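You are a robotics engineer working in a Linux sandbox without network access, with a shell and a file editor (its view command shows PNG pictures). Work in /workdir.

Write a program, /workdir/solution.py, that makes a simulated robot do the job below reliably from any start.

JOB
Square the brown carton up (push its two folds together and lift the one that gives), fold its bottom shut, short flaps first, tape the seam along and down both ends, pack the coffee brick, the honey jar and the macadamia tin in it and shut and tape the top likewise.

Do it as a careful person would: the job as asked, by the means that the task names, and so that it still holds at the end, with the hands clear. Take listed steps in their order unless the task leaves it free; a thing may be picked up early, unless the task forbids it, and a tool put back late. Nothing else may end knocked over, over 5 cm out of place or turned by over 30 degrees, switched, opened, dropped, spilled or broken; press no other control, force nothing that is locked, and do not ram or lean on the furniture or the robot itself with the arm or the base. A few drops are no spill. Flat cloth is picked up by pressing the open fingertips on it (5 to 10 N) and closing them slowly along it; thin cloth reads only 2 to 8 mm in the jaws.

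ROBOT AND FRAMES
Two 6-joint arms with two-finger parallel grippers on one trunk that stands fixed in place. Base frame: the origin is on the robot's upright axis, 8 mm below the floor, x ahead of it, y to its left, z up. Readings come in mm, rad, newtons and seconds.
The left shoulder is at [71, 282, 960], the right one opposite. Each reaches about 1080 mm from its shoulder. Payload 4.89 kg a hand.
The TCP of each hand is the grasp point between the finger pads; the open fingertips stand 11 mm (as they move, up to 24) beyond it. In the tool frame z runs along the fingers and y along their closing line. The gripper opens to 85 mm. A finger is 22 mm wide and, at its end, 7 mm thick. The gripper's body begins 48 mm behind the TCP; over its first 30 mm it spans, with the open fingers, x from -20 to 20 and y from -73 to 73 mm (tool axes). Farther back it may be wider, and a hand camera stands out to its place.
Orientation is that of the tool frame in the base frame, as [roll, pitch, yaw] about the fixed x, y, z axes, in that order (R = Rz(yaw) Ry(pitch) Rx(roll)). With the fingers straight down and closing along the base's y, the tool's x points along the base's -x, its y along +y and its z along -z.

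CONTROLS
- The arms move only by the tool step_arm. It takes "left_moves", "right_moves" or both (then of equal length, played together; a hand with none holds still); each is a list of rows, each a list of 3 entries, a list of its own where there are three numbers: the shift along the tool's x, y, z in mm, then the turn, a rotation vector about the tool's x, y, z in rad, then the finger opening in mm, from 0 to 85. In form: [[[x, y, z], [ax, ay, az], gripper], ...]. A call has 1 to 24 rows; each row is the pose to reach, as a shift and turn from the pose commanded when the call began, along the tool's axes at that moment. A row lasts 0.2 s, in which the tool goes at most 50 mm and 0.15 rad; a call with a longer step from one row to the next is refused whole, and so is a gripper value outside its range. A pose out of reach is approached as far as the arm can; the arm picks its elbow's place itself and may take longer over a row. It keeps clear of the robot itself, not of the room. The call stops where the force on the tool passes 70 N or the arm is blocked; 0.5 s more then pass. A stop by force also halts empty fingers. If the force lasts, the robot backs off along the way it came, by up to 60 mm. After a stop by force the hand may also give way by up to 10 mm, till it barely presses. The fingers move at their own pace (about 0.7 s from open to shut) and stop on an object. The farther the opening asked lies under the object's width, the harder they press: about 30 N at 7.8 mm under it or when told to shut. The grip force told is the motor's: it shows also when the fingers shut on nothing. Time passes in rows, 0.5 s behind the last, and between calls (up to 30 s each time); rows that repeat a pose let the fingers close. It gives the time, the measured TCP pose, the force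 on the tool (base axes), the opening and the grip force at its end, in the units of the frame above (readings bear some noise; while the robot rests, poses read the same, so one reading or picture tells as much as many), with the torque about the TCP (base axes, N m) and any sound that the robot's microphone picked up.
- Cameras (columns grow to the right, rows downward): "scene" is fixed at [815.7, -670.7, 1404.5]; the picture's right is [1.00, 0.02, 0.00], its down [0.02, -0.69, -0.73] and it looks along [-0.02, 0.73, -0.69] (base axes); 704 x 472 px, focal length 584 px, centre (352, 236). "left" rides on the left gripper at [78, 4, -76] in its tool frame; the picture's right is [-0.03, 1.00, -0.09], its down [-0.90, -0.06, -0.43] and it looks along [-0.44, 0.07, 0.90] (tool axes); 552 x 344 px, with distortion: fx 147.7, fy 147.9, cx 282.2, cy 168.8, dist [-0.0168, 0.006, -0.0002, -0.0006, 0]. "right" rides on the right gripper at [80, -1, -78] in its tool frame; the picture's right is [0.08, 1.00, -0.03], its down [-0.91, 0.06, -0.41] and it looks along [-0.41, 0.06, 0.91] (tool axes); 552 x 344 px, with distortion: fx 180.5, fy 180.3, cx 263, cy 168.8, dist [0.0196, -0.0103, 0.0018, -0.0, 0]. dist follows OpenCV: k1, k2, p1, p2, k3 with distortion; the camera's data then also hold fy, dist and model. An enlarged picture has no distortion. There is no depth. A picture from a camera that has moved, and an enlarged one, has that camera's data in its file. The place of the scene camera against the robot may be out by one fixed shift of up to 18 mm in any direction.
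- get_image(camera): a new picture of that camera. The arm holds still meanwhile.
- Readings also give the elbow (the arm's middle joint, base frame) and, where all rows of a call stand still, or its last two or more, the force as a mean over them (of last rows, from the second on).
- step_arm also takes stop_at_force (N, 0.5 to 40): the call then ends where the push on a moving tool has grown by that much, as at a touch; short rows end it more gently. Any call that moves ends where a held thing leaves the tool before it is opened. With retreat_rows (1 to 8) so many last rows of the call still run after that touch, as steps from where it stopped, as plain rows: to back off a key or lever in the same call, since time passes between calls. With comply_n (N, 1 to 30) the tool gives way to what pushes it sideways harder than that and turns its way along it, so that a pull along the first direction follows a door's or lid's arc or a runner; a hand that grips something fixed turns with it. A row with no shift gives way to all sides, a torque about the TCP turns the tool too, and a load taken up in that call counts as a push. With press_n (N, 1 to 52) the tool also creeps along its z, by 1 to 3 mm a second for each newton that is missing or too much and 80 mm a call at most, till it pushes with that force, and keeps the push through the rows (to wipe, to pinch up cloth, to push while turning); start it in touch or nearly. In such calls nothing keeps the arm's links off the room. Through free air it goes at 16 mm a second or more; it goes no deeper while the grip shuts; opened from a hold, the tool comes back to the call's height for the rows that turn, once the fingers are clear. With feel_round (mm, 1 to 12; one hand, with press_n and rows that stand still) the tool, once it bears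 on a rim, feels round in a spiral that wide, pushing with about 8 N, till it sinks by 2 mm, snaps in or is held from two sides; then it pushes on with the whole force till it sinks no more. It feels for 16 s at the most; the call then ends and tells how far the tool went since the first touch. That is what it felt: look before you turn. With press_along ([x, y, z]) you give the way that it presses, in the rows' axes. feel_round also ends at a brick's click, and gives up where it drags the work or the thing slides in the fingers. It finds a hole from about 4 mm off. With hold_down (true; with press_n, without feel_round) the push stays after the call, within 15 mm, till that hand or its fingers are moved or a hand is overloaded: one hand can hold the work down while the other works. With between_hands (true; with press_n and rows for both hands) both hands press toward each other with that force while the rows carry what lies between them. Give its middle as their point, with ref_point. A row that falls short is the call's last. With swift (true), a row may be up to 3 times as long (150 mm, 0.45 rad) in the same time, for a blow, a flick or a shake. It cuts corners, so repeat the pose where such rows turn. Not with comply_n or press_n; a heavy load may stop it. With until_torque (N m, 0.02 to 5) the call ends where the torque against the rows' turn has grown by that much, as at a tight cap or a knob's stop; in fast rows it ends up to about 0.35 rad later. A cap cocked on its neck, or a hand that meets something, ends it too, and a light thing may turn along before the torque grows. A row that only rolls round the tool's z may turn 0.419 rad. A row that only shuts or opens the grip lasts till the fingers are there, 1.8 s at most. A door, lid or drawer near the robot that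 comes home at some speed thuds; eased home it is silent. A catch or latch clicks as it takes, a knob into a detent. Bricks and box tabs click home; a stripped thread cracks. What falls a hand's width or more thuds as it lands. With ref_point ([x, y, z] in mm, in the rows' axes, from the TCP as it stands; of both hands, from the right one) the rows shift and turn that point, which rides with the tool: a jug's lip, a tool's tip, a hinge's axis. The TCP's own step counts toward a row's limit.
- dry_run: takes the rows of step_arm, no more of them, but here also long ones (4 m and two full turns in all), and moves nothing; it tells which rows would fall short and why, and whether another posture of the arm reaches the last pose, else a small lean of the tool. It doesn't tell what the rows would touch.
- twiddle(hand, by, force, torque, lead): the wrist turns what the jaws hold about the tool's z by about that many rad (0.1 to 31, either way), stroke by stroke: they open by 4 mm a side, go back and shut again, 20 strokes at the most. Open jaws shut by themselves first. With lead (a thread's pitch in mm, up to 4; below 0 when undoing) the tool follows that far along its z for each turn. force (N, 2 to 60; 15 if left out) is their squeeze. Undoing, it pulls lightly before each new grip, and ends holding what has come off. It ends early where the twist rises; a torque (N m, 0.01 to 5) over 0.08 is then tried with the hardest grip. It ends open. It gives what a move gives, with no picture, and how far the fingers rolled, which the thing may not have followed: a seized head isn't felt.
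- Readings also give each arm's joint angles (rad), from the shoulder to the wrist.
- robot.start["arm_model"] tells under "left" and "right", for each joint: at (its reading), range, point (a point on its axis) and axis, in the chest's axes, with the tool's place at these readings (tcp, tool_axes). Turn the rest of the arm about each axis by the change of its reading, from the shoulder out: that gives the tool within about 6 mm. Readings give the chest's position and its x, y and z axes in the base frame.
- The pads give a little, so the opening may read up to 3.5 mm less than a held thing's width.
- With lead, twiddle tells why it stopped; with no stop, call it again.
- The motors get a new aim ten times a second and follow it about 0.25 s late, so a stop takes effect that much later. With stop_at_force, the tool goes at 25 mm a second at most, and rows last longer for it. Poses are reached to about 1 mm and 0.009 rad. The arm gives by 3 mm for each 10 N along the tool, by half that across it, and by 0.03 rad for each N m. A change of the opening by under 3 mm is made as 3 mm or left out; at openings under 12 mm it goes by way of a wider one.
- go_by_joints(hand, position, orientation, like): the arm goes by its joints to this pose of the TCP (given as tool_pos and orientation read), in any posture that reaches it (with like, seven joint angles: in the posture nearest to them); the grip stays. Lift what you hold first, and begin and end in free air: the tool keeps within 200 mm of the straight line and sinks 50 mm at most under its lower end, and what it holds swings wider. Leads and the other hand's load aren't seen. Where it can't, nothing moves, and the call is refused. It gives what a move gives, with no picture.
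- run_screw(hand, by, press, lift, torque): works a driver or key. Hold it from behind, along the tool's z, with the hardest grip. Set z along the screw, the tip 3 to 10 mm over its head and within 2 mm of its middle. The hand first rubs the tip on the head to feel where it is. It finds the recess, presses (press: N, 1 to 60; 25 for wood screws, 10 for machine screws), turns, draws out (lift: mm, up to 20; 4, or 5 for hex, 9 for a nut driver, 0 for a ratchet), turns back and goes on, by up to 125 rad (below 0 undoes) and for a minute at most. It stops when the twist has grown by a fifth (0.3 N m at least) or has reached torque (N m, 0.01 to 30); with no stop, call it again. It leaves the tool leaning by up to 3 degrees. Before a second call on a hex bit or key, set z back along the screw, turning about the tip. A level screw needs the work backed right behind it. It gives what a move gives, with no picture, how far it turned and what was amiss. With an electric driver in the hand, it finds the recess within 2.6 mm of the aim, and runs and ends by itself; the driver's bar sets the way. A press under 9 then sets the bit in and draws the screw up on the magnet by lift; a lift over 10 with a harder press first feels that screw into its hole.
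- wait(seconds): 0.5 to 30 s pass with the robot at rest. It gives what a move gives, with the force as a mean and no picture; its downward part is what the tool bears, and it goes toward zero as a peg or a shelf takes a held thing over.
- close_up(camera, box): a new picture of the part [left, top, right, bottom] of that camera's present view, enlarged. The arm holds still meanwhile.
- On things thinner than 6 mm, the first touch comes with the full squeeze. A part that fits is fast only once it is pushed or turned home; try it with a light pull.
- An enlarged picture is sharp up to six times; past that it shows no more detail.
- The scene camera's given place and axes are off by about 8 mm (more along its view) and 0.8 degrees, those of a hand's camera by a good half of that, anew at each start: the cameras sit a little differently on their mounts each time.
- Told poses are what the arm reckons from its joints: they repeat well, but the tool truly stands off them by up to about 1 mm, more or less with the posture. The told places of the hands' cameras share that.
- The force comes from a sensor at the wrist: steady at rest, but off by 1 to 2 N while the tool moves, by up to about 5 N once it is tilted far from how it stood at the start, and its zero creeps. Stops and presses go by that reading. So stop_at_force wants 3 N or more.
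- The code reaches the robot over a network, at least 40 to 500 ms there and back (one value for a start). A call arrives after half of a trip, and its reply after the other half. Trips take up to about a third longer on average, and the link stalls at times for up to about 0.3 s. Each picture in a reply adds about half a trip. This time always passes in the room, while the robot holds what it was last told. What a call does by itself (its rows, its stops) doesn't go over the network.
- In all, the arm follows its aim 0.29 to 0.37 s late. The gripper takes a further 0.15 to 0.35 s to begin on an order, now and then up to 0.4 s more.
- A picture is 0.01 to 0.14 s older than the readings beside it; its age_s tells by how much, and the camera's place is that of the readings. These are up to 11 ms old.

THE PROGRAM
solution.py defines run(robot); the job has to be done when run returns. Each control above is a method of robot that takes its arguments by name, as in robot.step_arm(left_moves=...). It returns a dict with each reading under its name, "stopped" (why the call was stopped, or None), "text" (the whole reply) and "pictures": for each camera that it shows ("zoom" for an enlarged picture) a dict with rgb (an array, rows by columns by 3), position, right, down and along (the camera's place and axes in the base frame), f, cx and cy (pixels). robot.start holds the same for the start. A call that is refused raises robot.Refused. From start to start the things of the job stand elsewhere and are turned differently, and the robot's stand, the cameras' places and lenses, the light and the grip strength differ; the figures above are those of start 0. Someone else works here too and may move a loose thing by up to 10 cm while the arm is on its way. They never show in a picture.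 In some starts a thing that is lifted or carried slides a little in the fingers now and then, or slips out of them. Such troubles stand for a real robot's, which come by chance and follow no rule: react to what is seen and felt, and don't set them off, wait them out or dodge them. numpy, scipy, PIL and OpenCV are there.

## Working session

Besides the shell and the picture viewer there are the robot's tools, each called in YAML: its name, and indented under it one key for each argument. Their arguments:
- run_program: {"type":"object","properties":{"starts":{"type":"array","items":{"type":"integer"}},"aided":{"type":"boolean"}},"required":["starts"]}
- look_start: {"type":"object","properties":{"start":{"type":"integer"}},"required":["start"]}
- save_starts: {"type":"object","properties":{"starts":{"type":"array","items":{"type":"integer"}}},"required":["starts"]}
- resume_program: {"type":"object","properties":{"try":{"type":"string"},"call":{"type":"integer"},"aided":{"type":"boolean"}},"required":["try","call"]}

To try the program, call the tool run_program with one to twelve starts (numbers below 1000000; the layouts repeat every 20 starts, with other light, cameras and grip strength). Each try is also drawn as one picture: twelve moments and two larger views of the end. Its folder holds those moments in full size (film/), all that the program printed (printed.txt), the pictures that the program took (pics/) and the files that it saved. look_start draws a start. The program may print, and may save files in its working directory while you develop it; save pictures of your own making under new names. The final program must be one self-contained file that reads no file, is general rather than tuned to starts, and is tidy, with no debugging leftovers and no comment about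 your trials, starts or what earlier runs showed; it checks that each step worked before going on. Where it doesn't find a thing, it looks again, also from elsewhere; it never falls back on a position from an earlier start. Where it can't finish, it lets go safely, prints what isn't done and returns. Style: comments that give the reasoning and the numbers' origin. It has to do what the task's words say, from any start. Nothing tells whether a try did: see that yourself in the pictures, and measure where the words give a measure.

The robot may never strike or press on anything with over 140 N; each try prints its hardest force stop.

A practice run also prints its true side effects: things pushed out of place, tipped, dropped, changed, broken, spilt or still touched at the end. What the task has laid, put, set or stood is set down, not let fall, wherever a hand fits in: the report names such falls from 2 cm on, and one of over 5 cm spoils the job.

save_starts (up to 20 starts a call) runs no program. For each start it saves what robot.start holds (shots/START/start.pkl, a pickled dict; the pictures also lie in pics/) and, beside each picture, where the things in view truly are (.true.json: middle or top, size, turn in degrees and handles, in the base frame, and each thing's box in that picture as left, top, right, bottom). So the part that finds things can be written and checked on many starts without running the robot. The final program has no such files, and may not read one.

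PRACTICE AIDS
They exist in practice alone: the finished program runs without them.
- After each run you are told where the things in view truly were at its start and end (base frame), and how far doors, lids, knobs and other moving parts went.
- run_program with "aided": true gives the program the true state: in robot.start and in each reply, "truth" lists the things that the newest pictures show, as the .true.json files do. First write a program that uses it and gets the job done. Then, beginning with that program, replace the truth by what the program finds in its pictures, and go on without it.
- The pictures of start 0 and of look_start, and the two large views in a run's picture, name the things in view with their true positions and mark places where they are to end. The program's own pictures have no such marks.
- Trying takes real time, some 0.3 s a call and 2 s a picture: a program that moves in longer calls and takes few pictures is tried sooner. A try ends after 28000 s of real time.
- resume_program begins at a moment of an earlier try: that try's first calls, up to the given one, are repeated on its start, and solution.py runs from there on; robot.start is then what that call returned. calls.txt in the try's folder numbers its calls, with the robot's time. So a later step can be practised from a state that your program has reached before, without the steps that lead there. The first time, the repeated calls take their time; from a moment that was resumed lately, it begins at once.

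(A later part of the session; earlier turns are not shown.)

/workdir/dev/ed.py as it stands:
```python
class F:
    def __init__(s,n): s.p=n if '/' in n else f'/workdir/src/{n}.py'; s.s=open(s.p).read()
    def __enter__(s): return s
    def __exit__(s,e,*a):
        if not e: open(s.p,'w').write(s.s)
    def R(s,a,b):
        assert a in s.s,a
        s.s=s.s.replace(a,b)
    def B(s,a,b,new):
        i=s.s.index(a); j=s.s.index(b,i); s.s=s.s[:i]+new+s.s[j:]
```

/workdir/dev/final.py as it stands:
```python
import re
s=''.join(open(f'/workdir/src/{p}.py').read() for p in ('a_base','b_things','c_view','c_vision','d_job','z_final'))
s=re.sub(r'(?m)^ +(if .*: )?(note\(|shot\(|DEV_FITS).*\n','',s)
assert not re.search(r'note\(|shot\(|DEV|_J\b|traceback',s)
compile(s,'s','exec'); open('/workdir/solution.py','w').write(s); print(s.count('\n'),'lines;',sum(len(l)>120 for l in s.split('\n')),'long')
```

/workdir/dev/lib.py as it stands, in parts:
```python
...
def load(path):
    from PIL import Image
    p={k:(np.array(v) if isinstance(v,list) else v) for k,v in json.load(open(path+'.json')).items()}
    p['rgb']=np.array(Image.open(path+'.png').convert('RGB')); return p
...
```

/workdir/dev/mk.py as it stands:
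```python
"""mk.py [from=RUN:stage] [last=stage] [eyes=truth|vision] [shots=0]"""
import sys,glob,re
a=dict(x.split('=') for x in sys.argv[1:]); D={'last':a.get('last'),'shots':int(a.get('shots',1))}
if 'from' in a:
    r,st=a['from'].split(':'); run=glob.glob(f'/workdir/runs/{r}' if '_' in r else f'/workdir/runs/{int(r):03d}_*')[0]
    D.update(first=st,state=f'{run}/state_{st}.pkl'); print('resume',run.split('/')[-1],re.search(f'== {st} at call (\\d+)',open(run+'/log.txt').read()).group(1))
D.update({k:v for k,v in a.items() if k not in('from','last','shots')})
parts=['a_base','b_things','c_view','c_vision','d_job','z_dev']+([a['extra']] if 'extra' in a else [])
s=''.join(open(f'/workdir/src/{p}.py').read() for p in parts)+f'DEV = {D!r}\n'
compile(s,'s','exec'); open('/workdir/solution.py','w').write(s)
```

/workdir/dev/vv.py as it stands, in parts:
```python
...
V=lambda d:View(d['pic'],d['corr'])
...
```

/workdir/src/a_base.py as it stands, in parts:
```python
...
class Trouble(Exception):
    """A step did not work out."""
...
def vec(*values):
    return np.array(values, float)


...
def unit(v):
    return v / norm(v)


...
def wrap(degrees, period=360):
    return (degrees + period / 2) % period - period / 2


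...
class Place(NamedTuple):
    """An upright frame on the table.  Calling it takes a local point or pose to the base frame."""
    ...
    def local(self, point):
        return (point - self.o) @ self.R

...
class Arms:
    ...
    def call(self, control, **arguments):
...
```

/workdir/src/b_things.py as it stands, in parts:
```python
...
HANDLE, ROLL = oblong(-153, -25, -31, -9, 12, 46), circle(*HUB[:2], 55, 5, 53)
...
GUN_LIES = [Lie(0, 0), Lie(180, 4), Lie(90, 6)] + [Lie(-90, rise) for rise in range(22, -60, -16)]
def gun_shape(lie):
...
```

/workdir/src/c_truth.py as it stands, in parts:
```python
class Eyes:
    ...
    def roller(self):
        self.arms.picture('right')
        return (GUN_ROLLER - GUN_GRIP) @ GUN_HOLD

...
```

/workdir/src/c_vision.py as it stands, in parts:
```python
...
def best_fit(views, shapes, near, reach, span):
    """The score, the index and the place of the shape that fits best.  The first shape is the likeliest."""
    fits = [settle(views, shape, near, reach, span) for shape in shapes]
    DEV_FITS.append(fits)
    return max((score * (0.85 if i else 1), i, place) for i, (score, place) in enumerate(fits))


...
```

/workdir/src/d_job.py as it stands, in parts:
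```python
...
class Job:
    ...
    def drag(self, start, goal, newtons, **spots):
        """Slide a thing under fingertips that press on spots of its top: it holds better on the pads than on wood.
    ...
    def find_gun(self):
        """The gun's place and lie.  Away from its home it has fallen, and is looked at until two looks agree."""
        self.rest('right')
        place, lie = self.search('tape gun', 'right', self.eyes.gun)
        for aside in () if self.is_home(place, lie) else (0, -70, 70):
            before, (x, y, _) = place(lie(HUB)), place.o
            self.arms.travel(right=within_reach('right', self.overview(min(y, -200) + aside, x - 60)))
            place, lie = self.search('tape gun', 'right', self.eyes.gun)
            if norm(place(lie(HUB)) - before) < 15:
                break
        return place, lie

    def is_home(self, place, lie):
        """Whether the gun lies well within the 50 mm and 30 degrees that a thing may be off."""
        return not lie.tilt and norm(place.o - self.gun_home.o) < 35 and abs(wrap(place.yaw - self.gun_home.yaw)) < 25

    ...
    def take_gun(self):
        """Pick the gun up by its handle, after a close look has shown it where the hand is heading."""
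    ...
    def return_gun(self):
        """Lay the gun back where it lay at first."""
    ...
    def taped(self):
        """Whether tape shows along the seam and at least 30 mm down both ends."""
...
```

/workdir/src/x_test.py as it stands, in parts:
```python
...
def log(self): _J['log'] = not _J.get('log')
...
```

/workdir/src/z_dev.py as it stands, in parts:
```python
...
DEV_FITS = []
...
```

```bash
cd /workdir && sed -i 's/min(y, -200) + aside, x - 60/min(y, -200) + aside, x - 30/' src/d_job.py && python3 - <<'E'
exec(open('dev/vv.py').read())
S=[gun_shape(l) for l in GUN_LIES]
for n in (490,498,550,562,586,598,682,694,722,378):
    d=pickle.load(open(f'runs/074_start109/pic{n:04d}.pkl','rb')); t=d['T']['red tape gun']; v=V(d); P=Place(vec(*t['centre'][:2],d['table']),t['yaw']); DEV_FITS.clear(); t0=time.time()
    s,i,p=best_fit([v],S,P,30,20); print(n,tuple(GUN_LIES[i]),P.local(p.o)[:2],round(wrap(p.yaw-P.yaw)),[round(float(a),2) for a,_ in DEV_FITS[0]],round(time.time()-t0,1))
E
python3 dev/mk.py from=062_start11:turn_over extra=x_test steps=upturn,log,home,log,drops,home drops=a4,b1,a2,c1
```

```text
490 (-90, 22) [2.3 1.1] 1 [0.13, 0.22, 0.4, 0.59, 0.27, 0.16, 0.12, 0.13, 0.14] 1.9
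498 (-90, 22) [1.1 1.1] 1 [0.3, 0.3, 0.48, 0.7, 0.43, 0.26, 0.18, 0.14, 0.06] 1.9
550 (-90, -26) [0.8 0.4] 1 [0.2, 0.25, 0.23, 0.29, 0.38, 0.41, 0.5, 0.44, 0.36] 1.9
562 (-90, -26) [0.5 0.6] 0 [0.34, 0.27, 0.35, 0.43, 0.5, 0.55, 0.61, 0.4, 0.35] 1.9
586 (-90, -26) [ 8.3 -2.3] 8 [0.29, 0.3, 0.32, 0.36, 0.48, 0.53, 0.6, 0.56, 0.45] 2.0
598 (-90, -42) [ 1.2 -0.4] 5 [0.17, 0.22, 0.15, 0.19, 0.26, 0.29, 0.33, 0.4, 0.3] 2.0
682 (-90, -26) [-6.7 -5.2] 8 [0.24, 0.31, 0.29, 0.33, 0.45, 0.58, 0.7, 0.7, 0.53] 2.1
694 (-90, -26) [10.2  1.7] -6 [0.18, 0.3, 0.29, 0.31, 0.38, 0.41, 0.49, 0.48, 0.38] 2.0
722 (-90, 22) [1.9 1.1] 1 [0.1, 0.31, 0.44, 0.66, 0.39, 0.19, 0.17, 0.16, 0.14] 1.9
378 (180, 4) [ 0.8 -2.2] 0 [0.16, 0.7, 0.3, 0.28, 0.19, 0.11, 0.1, 0.08, 0.03] 2.0
resume 062_start11 294
```

resume_program:
  try: "062_start11"
  call: 294
  aided: true

```text
start 11: the program ran to its end; ended at 855 s after 153 calls; force stops 0; side effects: none; picture: runs/075_start11/film.png
truly, at the start (base frame, mm): brown carton middle [839.0, -120.0, 734.0], turned -87.0 degrees; coffee brick middle [837.0, 145.0, 757.0], turned 69.0 degrees; brown carton inside top [794.0, -122.0, 811.0], turned -87.0 degrees; honey jar middle [736.0, 98.0, 765.0], turned -69.0 degrees; macadamia tin middle [984.0, 182.0, 761.0], turned 29.0 degrees; brown carton back bottom flap middle [758.0, -274.0, 743.0], turned to 0.0 degrees (shut 90.0, open 0.0); brown carton right bottom flap middle [764.0, -304.0, 737.0], turned to -0.0 degrees (shut 90.0, open 0.0); brown carton back wall middle [847.0, -270.0, 743.0], turned to 178.0 degrees (shut 90.0, open 0.0); brown carton front bottom flap middle [750.0, -125.0, 734.0], turned to 0.0 degrees (shut 90.0, open 0.0); brown carton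 right wall middle [848.0, -300.0, 737.0], turned to 2.0 degrees (shut 90.0, open 0.0); brown carton left bottom flap middle [753.0, -94.0, 740.0], turned to 0.0 degrees (shut 90.0, open 0.0); brown carton left wall middle [837.0, -90.0, 740.0], turned to 2.0 degrees (shut 90.0, open 0.0); brown carton right top flap middle [933.0, -295.0, 737.0], turned to -0.0 degrees (shut 90.0, open 0.0); brown carton back top flap middle [936.0, -265.0, 743.0], turned to 0.0 degrees (shut 90.0, open 0.0)
truly, at the end (base frame, mm): brown carton middle [749.0, -68.0, 859.0], turned -56.0 degrees; coffee brick middle [791.0, 274.0, 757.0], turned 0.0 degrees; brown carton inside top [812.0, -25.0, 903.0], turned -56.0 degrees; honey jar middle [892.0, 332.0, 765.0], turned -85.0 degrees; macadamia tin middle [910.0, 255.0, 761.0], turned 29.0 degrees; brown carton left bottom flap middle [775.0, 31.0, 905.0], turned to 90.0 degrees (shut 90.0, open 0.0); brown carton left wall middle [754.0, 63.0, 859.0], turned to 89.6 degrees (shut 90.0, open 0.0); brown carton back bottom flap middle [845.0, -5.0, 909.0], turned to 90.3 degrees (shut 90.0, open 0.0); brown carton back wall middle [877.0, 17.0, 859.0], turned to 90.4 degrees (shut 90.0, open 0.0); brown carton front bottom flap middle [780.0, -47.0, 909.0], turned to 90.3 degrees (shut 90.0, open 0.0); brown carton left top flap middle [754.0, 63.0, 774.0], turned to 0.0 degrees (shut 90.0, open 0.0); red tape gun middle [1156.0, -553.0, 760.0], turned 73.0 degrees; brown carton right wall middle [872.0, -115.0, 859.0], turned to 89.6 degrees (shut 90.0, open 0.0); brown carton right bottom flap middle [851.0, -83.0, 905.0], turned to 90.0 degrees (shut 90.0, open 0.0); brown carton back top flap middle [876.0, 16.0, 770.0],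 turned to 1.3 degrees (shut 90.0, open 0.0); brown carton right top flap middle [872.0, -115.0, 774.0], turned to -0.0 degrees (shut 90.0, open 0.0)
truly, parts that move: brown carton back bottom flap turns from 90 (shut) to 0 (open) degrees: 0 at the start, 0 to 90.3 on the way, 90.3 at the end; brown carton right bottom flap turns from 90 (shut) to 0 (open) degrees: -0 at the start, -0 to 90.3 on the way, 90 at the end; brown carton back wall turns from 90 (shut) to 0 (open) degrees: 178 at the start, 45 to 178 on the way, 90.4 at the end; brown carton front bottom flap turns from 90 (shut) to 0 (open) degrees: 0 at the start, 0 to 90.3 on the way, 90.3 at the end; brown carton right wall turns from 90 (shut) to 0 (open) degrees: 2 at the start, 2 to 135 on the way, 89.6 at the end; brown carton left bottom flap turns from 90 (shut) to 0 (open) degrees: 0 at the start, 0 to 90.4 on the way, 90 at the end; brown carton left wall turns from 90 (shut) to 0 (open) degrees: 2 at the start, 2 to 135 on the way, 89.6 at the end; brown carton right top flap turns from 90 (shut) to 0 (open) degrees: -0 at the start, -0 to -0 on the way, -0 at the end
```

```bash
cd /workdir && cat > dev/last.sh <<'E'
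cat $(ls -d /workdir/runs/* | tail -1)/log.txt | sed -E 's/\| th.*//; s/ gun ODD//; s/ at call.*//; s/; the commanded.*//' | cut -c1-130
E
sh dev/last.sh
```

```text
== upturn
297 lead 9
310 lead 13
== log
== home
  see[328] (829,-450,-102) true (832,-449,-103) 176 (180, 4) 0.7
  see[336] (830,-450,-102) true (832,-449,-103) 176 (180, 4) 0.74
336 lead 16
  see[352] (817,-480,78) true (815,-479,78) 176 (180, 4) 0.78
  see[360] (818,-479,78) true (815,-479,78) 176 (180, 4) 0.77
360 lead 13
370 3 g22 [ 1  0 -4] gun [ 833 -396  926] head 60 down 59 tilt 119
375 6 g22 [ 1 -1 -5] gun [ 769 -713  946] head -84 down 55 tilt 56
378 7 g22 [ 1 -2 -4] gun [ 774 -690  918] head -84 down 54 tilt 56
381 8 g22 [ 0 -2 -5] gun [ 794 -592  897] head -84 down 55 tilt 56
384 9 g22 [ 1 -3  0] gun [ 806 -529  865] head -85 down 52 tilt 53
387 10 g22 [ 1 -1  0] gun [ 810 -497  830] head -91 down 30 tilt 31
390 11 g22 [ 0 -1  0] gun [ 816 -468  785] head -92 down 10 tilt 10
393 12 g21 [-1  0 11] gun [ 820 -457  765] head -91 down -6 tilt 6
401 lead 16
433 home g0 [0 0 0] gun [ 921 -538  761] head 27 down -0 tilt 0
== log
== drops
  [446] stopped in row 12 (right hand): the held thing left the tool
FAIL Slipped('the right hand is empty') ['drops:1806', 'travel:308', '_logged:1784', 'move:268', 'check_holds:294']
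447 fail 
```

```bash
cd /workdir && PYTHONPATH=dev python3 - <<'E'
from ed import F
with F('d_job') as f:
    f.R('''            for lean in range(0, 51, 10):
''','''            for lean in range(0, 61 if spot[2] > 55 else 51, 10):  # any further, the camera would meet the table
''')
    f.R('''        # Where the fingers cannot get round it, they drag it by its roll.
        goal = Place(place.o + 110 * unit(bed.o - place.o), place.yaw)
        self.drag(place, goal, 14, right=(*lie(ROLL).mean(axis=0)[:2], lie(ROLL)[:, 2].max() + 4))
''','''        # Where the fingers cannot get round it, they drag it by its roll; if that lies, by the near side.
        ahead, roll = unit(place.local(bed.o)), lie(ROLL)
        spot = vec(*roll.mean(axis=0)[:2], roll[:, 2].max() + 4) + (0 if lie.tilt % 180 else 34) * ahead
        self.drag(place, Place(place(130 * ahead), place.yaw), 14, right=spot)
''')
    f.R('(260, 9, 15))','(260, 15, 15))')
E
grep "==" runs/075_start11/log.txt | tail -1; tail -1 runs/075_start11/calls.txt; python3 dev/mk.py from=075_start11:drops fresh=1 extra=x_test steps=leave,drops,home drops=a4,b1,a2,c1
```

```text
== drops at call 433 t=828.0
447 854.5 s get_image
resume 075_start11 433
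```

resume_program:
  try: "075_start11"
  call: 447
  aided: true

```text
start 11: the program ran to its end; ended at 1574 s after 364 calls; force stops 0; side effects: none; picture: runs/076_start11/film.png
truly, at the start (base frame, mm): brown carton middle [839.0, -120.0, 734.0], turned -87.0 degrees; coffee brick middle [837.0, 145.0, 757.0], turned 69.0 degrees; brown carton inside top [794.0, -122.0, 811.0], turned -87.0 degrees; honey jar middle [736.0, 98.0, 765.0], turned -69.0 degrees; macadamia tin middle [984.0, 182.0, 761.0], turned 29.0 degrees; brown carton back bottom flap middle [758.0, -274.0, 743.0], turned to 0.0 degrees (shut 90.0, open 0.0); brown carton right bottom flap middle [764.0, -304.0, 737.0], turned to -0.0 degrees (shut 90.0, open 0.0); brown carton back wall middle [847.0, -270.0, 743.0], turned to 178.0 degrees (shut 90.0, open 0.0); brown carton front bottom flap middle [750.0, -125.0, 734.0], turned to 0.0 degrees (shut 90.0, open 0.0); brown carton right wall middle [848.0, -300.0, 737.0], turned to 2.0 degrees (shut 90.0, open 0.0); brown carton left bottom flap middle [753.0, -94.0, 740.0], turned to 0.0 degrees (shut 90.0, open 0.0); brown carton left wall middle [837.0, -90.0, 740.0], turned to 2.0 degrees (shut 90.0, open 0.0); brown carton right top flap middle [933.0, -295.0, 737.0], turned to -0.0 degrees (shut 90.0, open 0.0); brown carton back top flap middle [936.0, -265.0, 743.0], turned to 0.0 degrees (shut 90.0, open 0.0)
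truly, at the end (base frame, mm): brown carton middle [721.0, -30.0, 859.0], turned -60.0 degrees; coffee brick middle [791.0, 274.0, 757.0], turned 0.0 degrees; brown carton inside top [788.0, 9.0, 903.0], turned -60.0 degrees; honey jar middle [892.0, 332.0, 765.0], turned -85.0 degrees; macadamia tin middle [910.0, 255.0, 761.0], turned 29.0 degrees; brown carton left bottom flap middle [753.0, 68.0, 905.0], turned to 90.0 degrees (shut 90.0, open 0.0); brown carton left wall middle [734.0, 101.0, 859.0], turned to 89.6 degrees (shut 90.0, open 0.0); brown carton back bottom flap middle [821.0, 28.0, 909.0], turned to 90.3 degrees (shut 90.0, open 0.0); brown carton front bottom flap middle [754.0, -11.0, 909.0], turned to 90.3 degrees (shut 90.0, open 0.0); brown carton back wall middle [854.0, 47.0, 859.0], turned to 90.4 degrees (shut 90.0, open 0.0); brown carton left top flap middle [734.0, 101.0, 774.0], turned to 0.1 degrees (shut 90.0, open 0.0); brown carton right bottom flap middle [823.0, -51.0, 905.0], turned to 90.0 degrees (shut 90.0, open 0.0); red tape gun middle [921.0, -538.0, 761.0], turned 17.0 degrees; brown carton back top flap middle [854.0, 47.0, 770.0], turned to 1.2 degrees (shut 90.0, open 0.0); brown carton right wall middle [842.0, -84.0, 859.0], turned to 89.6 degrees (shut 90.0, open 0.0); brown carton front top flap middle [722.0, -30.0, 770.0], turned to 0.9 degrees (shut 90.0, open 0.0)
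truly, parts that move: brown carton back bottom flap turns from 90 (shut) to 0 (open) degrees: 0 at the start, 0 to 90.3 on the way, 90.3 at the end; brown carton right bottom flap turns from 90 (shut) to 0 (open) degrees: -0 at the start, -0 to 90 on the way, 90 at the end; brown carton back wall turns from 90 (shut) to 0 (open) degrees: 178 at the start, 90.4 to 178 on the way, 90.4 at the end; brown carton front bottom flap turns from 90 (shut) to 0 (open) degrees: 0 at the start, 0 to 90.3 on the way, 90.3 at the end; brown carton right wall turns from 90 (shut) to 0 (open) degrees: 2 at the start, 2 to 89.6 on the way, 89.6 at the end; brown carton left bottom flap turns from 90 (shut) to 0 (open) degrees: 0 at the start, 0 to 90 on the way, 90 at the end; brown carton left wall turns from 90 (shut) to 0 (open) degrees: 2 at the start, 2 to 89.6 on the way, 89.6 at the end; brown carton right top flap turns from 90 (shut) to 0 (open) degrees: -0 at the start, -0 to 0.8 on the way, 0.8 at the end
```

```bash
cd /workdir && sh dev/last.sh
```

```text
== leave
  [439]  ['heard: thud']
== drops
  [464]  ['heard: thud']
467 DROP a4 g0 [ 1 -1  0] gun [ 922 -554  782] head 133 down -11 tilt 90
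  see[477] (920,-554,133) true (922,-554,133) 90 (-90, 22) 0.59
  see[486] (920,-553,133) true (922,-554,133) 90 (-90, 22) 0.72
486 lead 20
524 DROP b1 g0 [0 1 0] gun [ 850 -218  819] head 154 down 59 tilt 90
  see[536] (850,-210,-181) true (850,-218,155) 90 (-90, -26) 0.46
  see[544] (901,-237,153) true (850,-218,155) 90 (-90, -58) 0.49
  see[556] (1022,-204,-8) true (850,-218,155) 90 (-90, 22) 0.37
  see[564] (901,-242,154) true (850,-218,155) 90 (-90, -58) 0.5
take_gun: there is nothing to press on; trying again.
573 trouble take_gun:1500 right_gun:1461 drag:1022 
  see[590] (946,-262,151) true (948,-262,150) 90 (-90, 22) 0.75
  see[598] (946,-263,150) true (948,-262,150) 90 (-90, 22) 0.75
598 lead 20
  [625]  ['heard: thud']
635 DROP a2 g0 [1 0 0] gun [ 771 -493  760] head 42 down -4 tilt 174
  see[643] (771,-496,52) true (768,-493,52) 176 (180, 4) 0.78
  see[651] (769,-493,51) true (765,-491,51) 176 (180, 4) 0.8
651 lead 16
  see[666] (819,-480,78) true (817,-481,78) 176 (180, 4) 0.76
  see[674] (819,-482,78) true (817,-481,78) 176 (180, 4) 0.78
674 lead 13
690 lead 16
  [716]  ['heard: thud']
726 DROP c1 g0 [0 0 0] 
== home
743 dragged (1098,-371,100) (977,-418,100) 
759 dragged (997,-404,111) (878,-455,111) 
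765 lead 16
797 home g0 [ 0 -1 -1] gun [ 921 -538  761] head 27 down -0 tilt 0
== end
```

```bash
cd /workdir; PYTHONPATH=dev python3 - <<'E'
from ed import F
with F('d_job') as f:
    f.R('''but its tape holds the flaps by now
''','''but its tape holds the flaps by now
            self.bring_gun_home()
''')
    f.R('''        if not self.is_home(*self.find_gun()):
            self.take_gun()
            self.return_gun()
        if not self.taped():''','''        self.bring_gun_home()
        if not self.taped():''')
    f.R('''    def gun_at(self''','''    def bring_gun_home(self):
        """See that the gun lies where it lay at first; if not, take it there."""
        for _ in range(3):
            if self.is_home(*self.find_gun()):
                return
            self.take_gun()
            self.return_gun()
        raise Trouble('the tape gun does not stay in its place')

    def gun_at(self''')
E
sed -n '/    def park/,/    def square/p;/    def pack(/,/    def fold_flaps/p' src/d_job.py
```

```text
    def park(self):
        """Set the good in the left hand on the nearest free place from which it can be packed."""
        arms = self.arms
        good, held = self.load
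        options = []
        for x, y, camera in product(PARKING_X, PARKING_Y, (180, 150, 210, 90, 270)):
            turn = wrap(camera - heading(held.R[:, 0]))
            there = good._replace(place=self.spot(x, y, camera))
            pose = held.turned(rot(Z, turn), good.place.o).moved(there.place.o - good.place.o)
            if not self.in_the_way(there) and reachable('left', pose, pose.up(85), pose.back(80).up(25)):
                gap = min(self.gap(there), 45)
                room = min(self.room(pose.grip(good.width + 24), good.name), gap, 20)
                cost = norm(there.place.o - good.place.o) + abs(camera - 180) - 5 * gap - 30 * room  # room comes first
                options.append((cost, there, pose))
        if not options:
            raise Trouble(f'there is no free place for the {good.name}')
        _, there, pose = min(options, key=lambda option: option[0])
        self.fly(left=pose.up(85))
        arms.move(left=[pose.up(20)], pace=SLOW)
        arms.feel('left', pose.up(-10))
        arms.release('left', good.width + 20)
        arms.move(left=[arms.aim['left'].back(50), arms.aim['left'].back(80).up(20)])
        self.goods[good.name] = there

    def put_aside(self, name):
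        for _ in range(3):
            if self.best_grasp(self.find_good(name)):
                break
            self.drag_good(self.goods[name])
            self.fly(left=self.overview(190))
        self.take(name)
        self.park()
        self.fly(left=self.overview(190))

    # ----------------------------------------------------------------------------- squaring

    def square(self):
    def pack(self):
        self.arms.move(left=[self.carton(beside_ends('left', 250, 80, FREE + 40))])
        for name in GOODS:
            self.load = None
            self.persist(self.pack_good, name)
            del self.goods[name]
        self.rest('left')

    def lies_inside(self, name):
        self.fly(left=self.carton(Pose(vec(-45, 0, 290), attitude(0, -15), 85)))  # the camera is over its middle
        good = self.eyes.good('left', name, self.carton._replace(o=self.carton.o + 2 * BOARD * Z))
        return good and (np.abs(self.carton.local(good.place.o)[:2]) < (HALF_LENGTH, HALF_WIDTH)).all()

    def pack_good(self, name):
        """Set a good in its place: the brick slantwise across the middle, the tin and the jar at the ends."""
        arms = self.arms
        self.rest('left')
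        self.find_carton(self.carton, self.stance)
        if norm(self.carton.o - self.stand.o) > 20:
            self.slide_to(self.stand)
        arms.travel(left=self.overview(190), right=self.stand(Pose(vec(270, -20, 400), attitude(0, 22), 85)))
        if self.load:  # it was in the hand before, and may have slipped into the carton
            if self.lies_inside(name):
                return
            self.fly(left=self.overview(190))
        # The hand leans by 20 degrees to reach an end without touching its flap, and holds the brick off
        # its middle to leave room for the camera.
        lean, _ = style = (4, 15) if name == BRICK.name else (20, 0)
        if not self.best_grasp(self.find_good(name), style):
            self.put_aside(name)
        self.take(name, style)
        held = self.load[1]
        floor = held.p[2] - self.eyes.table + 2 * BOARD
        way = [self.carton(Pose(vec(x, y, floor + lift), attitude(camera, lean), held.g))
               for x, y, lift, camera in WAYS_IN[name]]
        view = self.eyes.view('right', grid(self.carton.o + self.stance.top * Z, 200, 20))
        seen = self.eyes.carton([view], [self.stance], self.carton)
        if not seen or norm(seen[1].o - self.carton.o) > 20:
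            raise Trouble('the carton has moved')
        self.fly(left=way[0])
        arms.ease(left=way[1:])
        down = arms.feel('left', way[-1].up(-32))
        arms.move(left=[down.up(1)], pace=SLOW)
        arms.release('left', held.g + 21)
        arms.move(left=[pose.grip(held.g + 21) for pose in way[::-1]], pace=STEADY)
        if not self.lies_inside(name):
            raise Trouble(f'the {name} is not in the carton')
        note('packed', down.p[2] - way[-1].p[2] + 20, self.carton.local(vec(*_J['T'].get(name, {'centre': (0, 0, 0)})['centre'])))

    # -------------------------------------------------------------------------------- flaps

    def fold_flaps(self):
```

```bash
cd /workdir && python3 dev/final.py && awk 'length>120' solution.py; cp solution.py old/final_077.py; rm -rf old/src_077; cp -r src old/src_077; grep -n "note(\|shot(\|DEV" solution.py; sed -n '/^def gun_hold/,/^class Job/p' solution.py
```

```text
1673 lines; 1 long
              (-45, 285, 70), (-20, 256, 70), (80, 236, 70), (150, 200, 70), (210, 140, 55), (250, 65, 30), (260, 15, 15))
def gun_hold(lie, camera, lean):
    """A grasp to move a fallen gun by: the top of its roll if it is on edge, else its tail, just off the table."""
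    if lie.tilt % 180:
        return Pose(lie(ROLL.mean(axis=0)), attitude(camera, lean), 85).back(36)
    return Pose(vec(*lie(GUN_TAIL)[:2], 27), attitude(camera, lean), 60)


# An upturned gun goes head under heels, as (shift ahead, lift, lean) of the hand at its tail.  A weak grip
# lets it swivel and a strong one does not; with the hand swung this far, it ends 20 degrees past plumb
# in either.  The tail comes down outside the 277 mm arc round the roller, so the roller trails.
SOMERSAULT = ((0, 0, -45), (15, 90, -45), (70, 200, -45), (130, 270, -45), (130, 295, -20), (40, 295, 20),
              (-45, 285, 70), (-20, 256, 70), (80, 236, 70), (150, 200, 70), (210, 140, 55), (250, 65, 30), (260, 15, 15))


class Job:
```

```bash
cd /workdir && PYTHONPATH=dev python3 - <<'E'
from ed import F
with F('d_job') as f:
    f.B('# An upturned gun goes','class Job:','''# An upturned gun is lifted by its tail, swung through under the hand and laid down the other way round;
# these are the hand's (shift ahead, lift, lean).  A weak grip lets the gun swivel and a strong one does
# not: with the hand swung this far, it ends 20 degrees or more past plumb in either.  The tail then comes
# down along the 277 mm arc round the roller.
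SOMERSAULT = ((0, 0, -45), (15, 90, -45), (70, 200, -45), (130, 270, -45),
              (130, 295, -20), (40, 295, 20), (-45, 285, 70),
              (-20, 256, 70), (80, 236, 70), (150, 200, 70), (210, 140, 55), (250, 65, 30), (260, 15, 15))


''')
E
python3 dev/final.py; cp solution.py old/final_077.py; rm -rf old/src_077; cp -r src old/src_077
```

```text
1675 lines; 0 long
```

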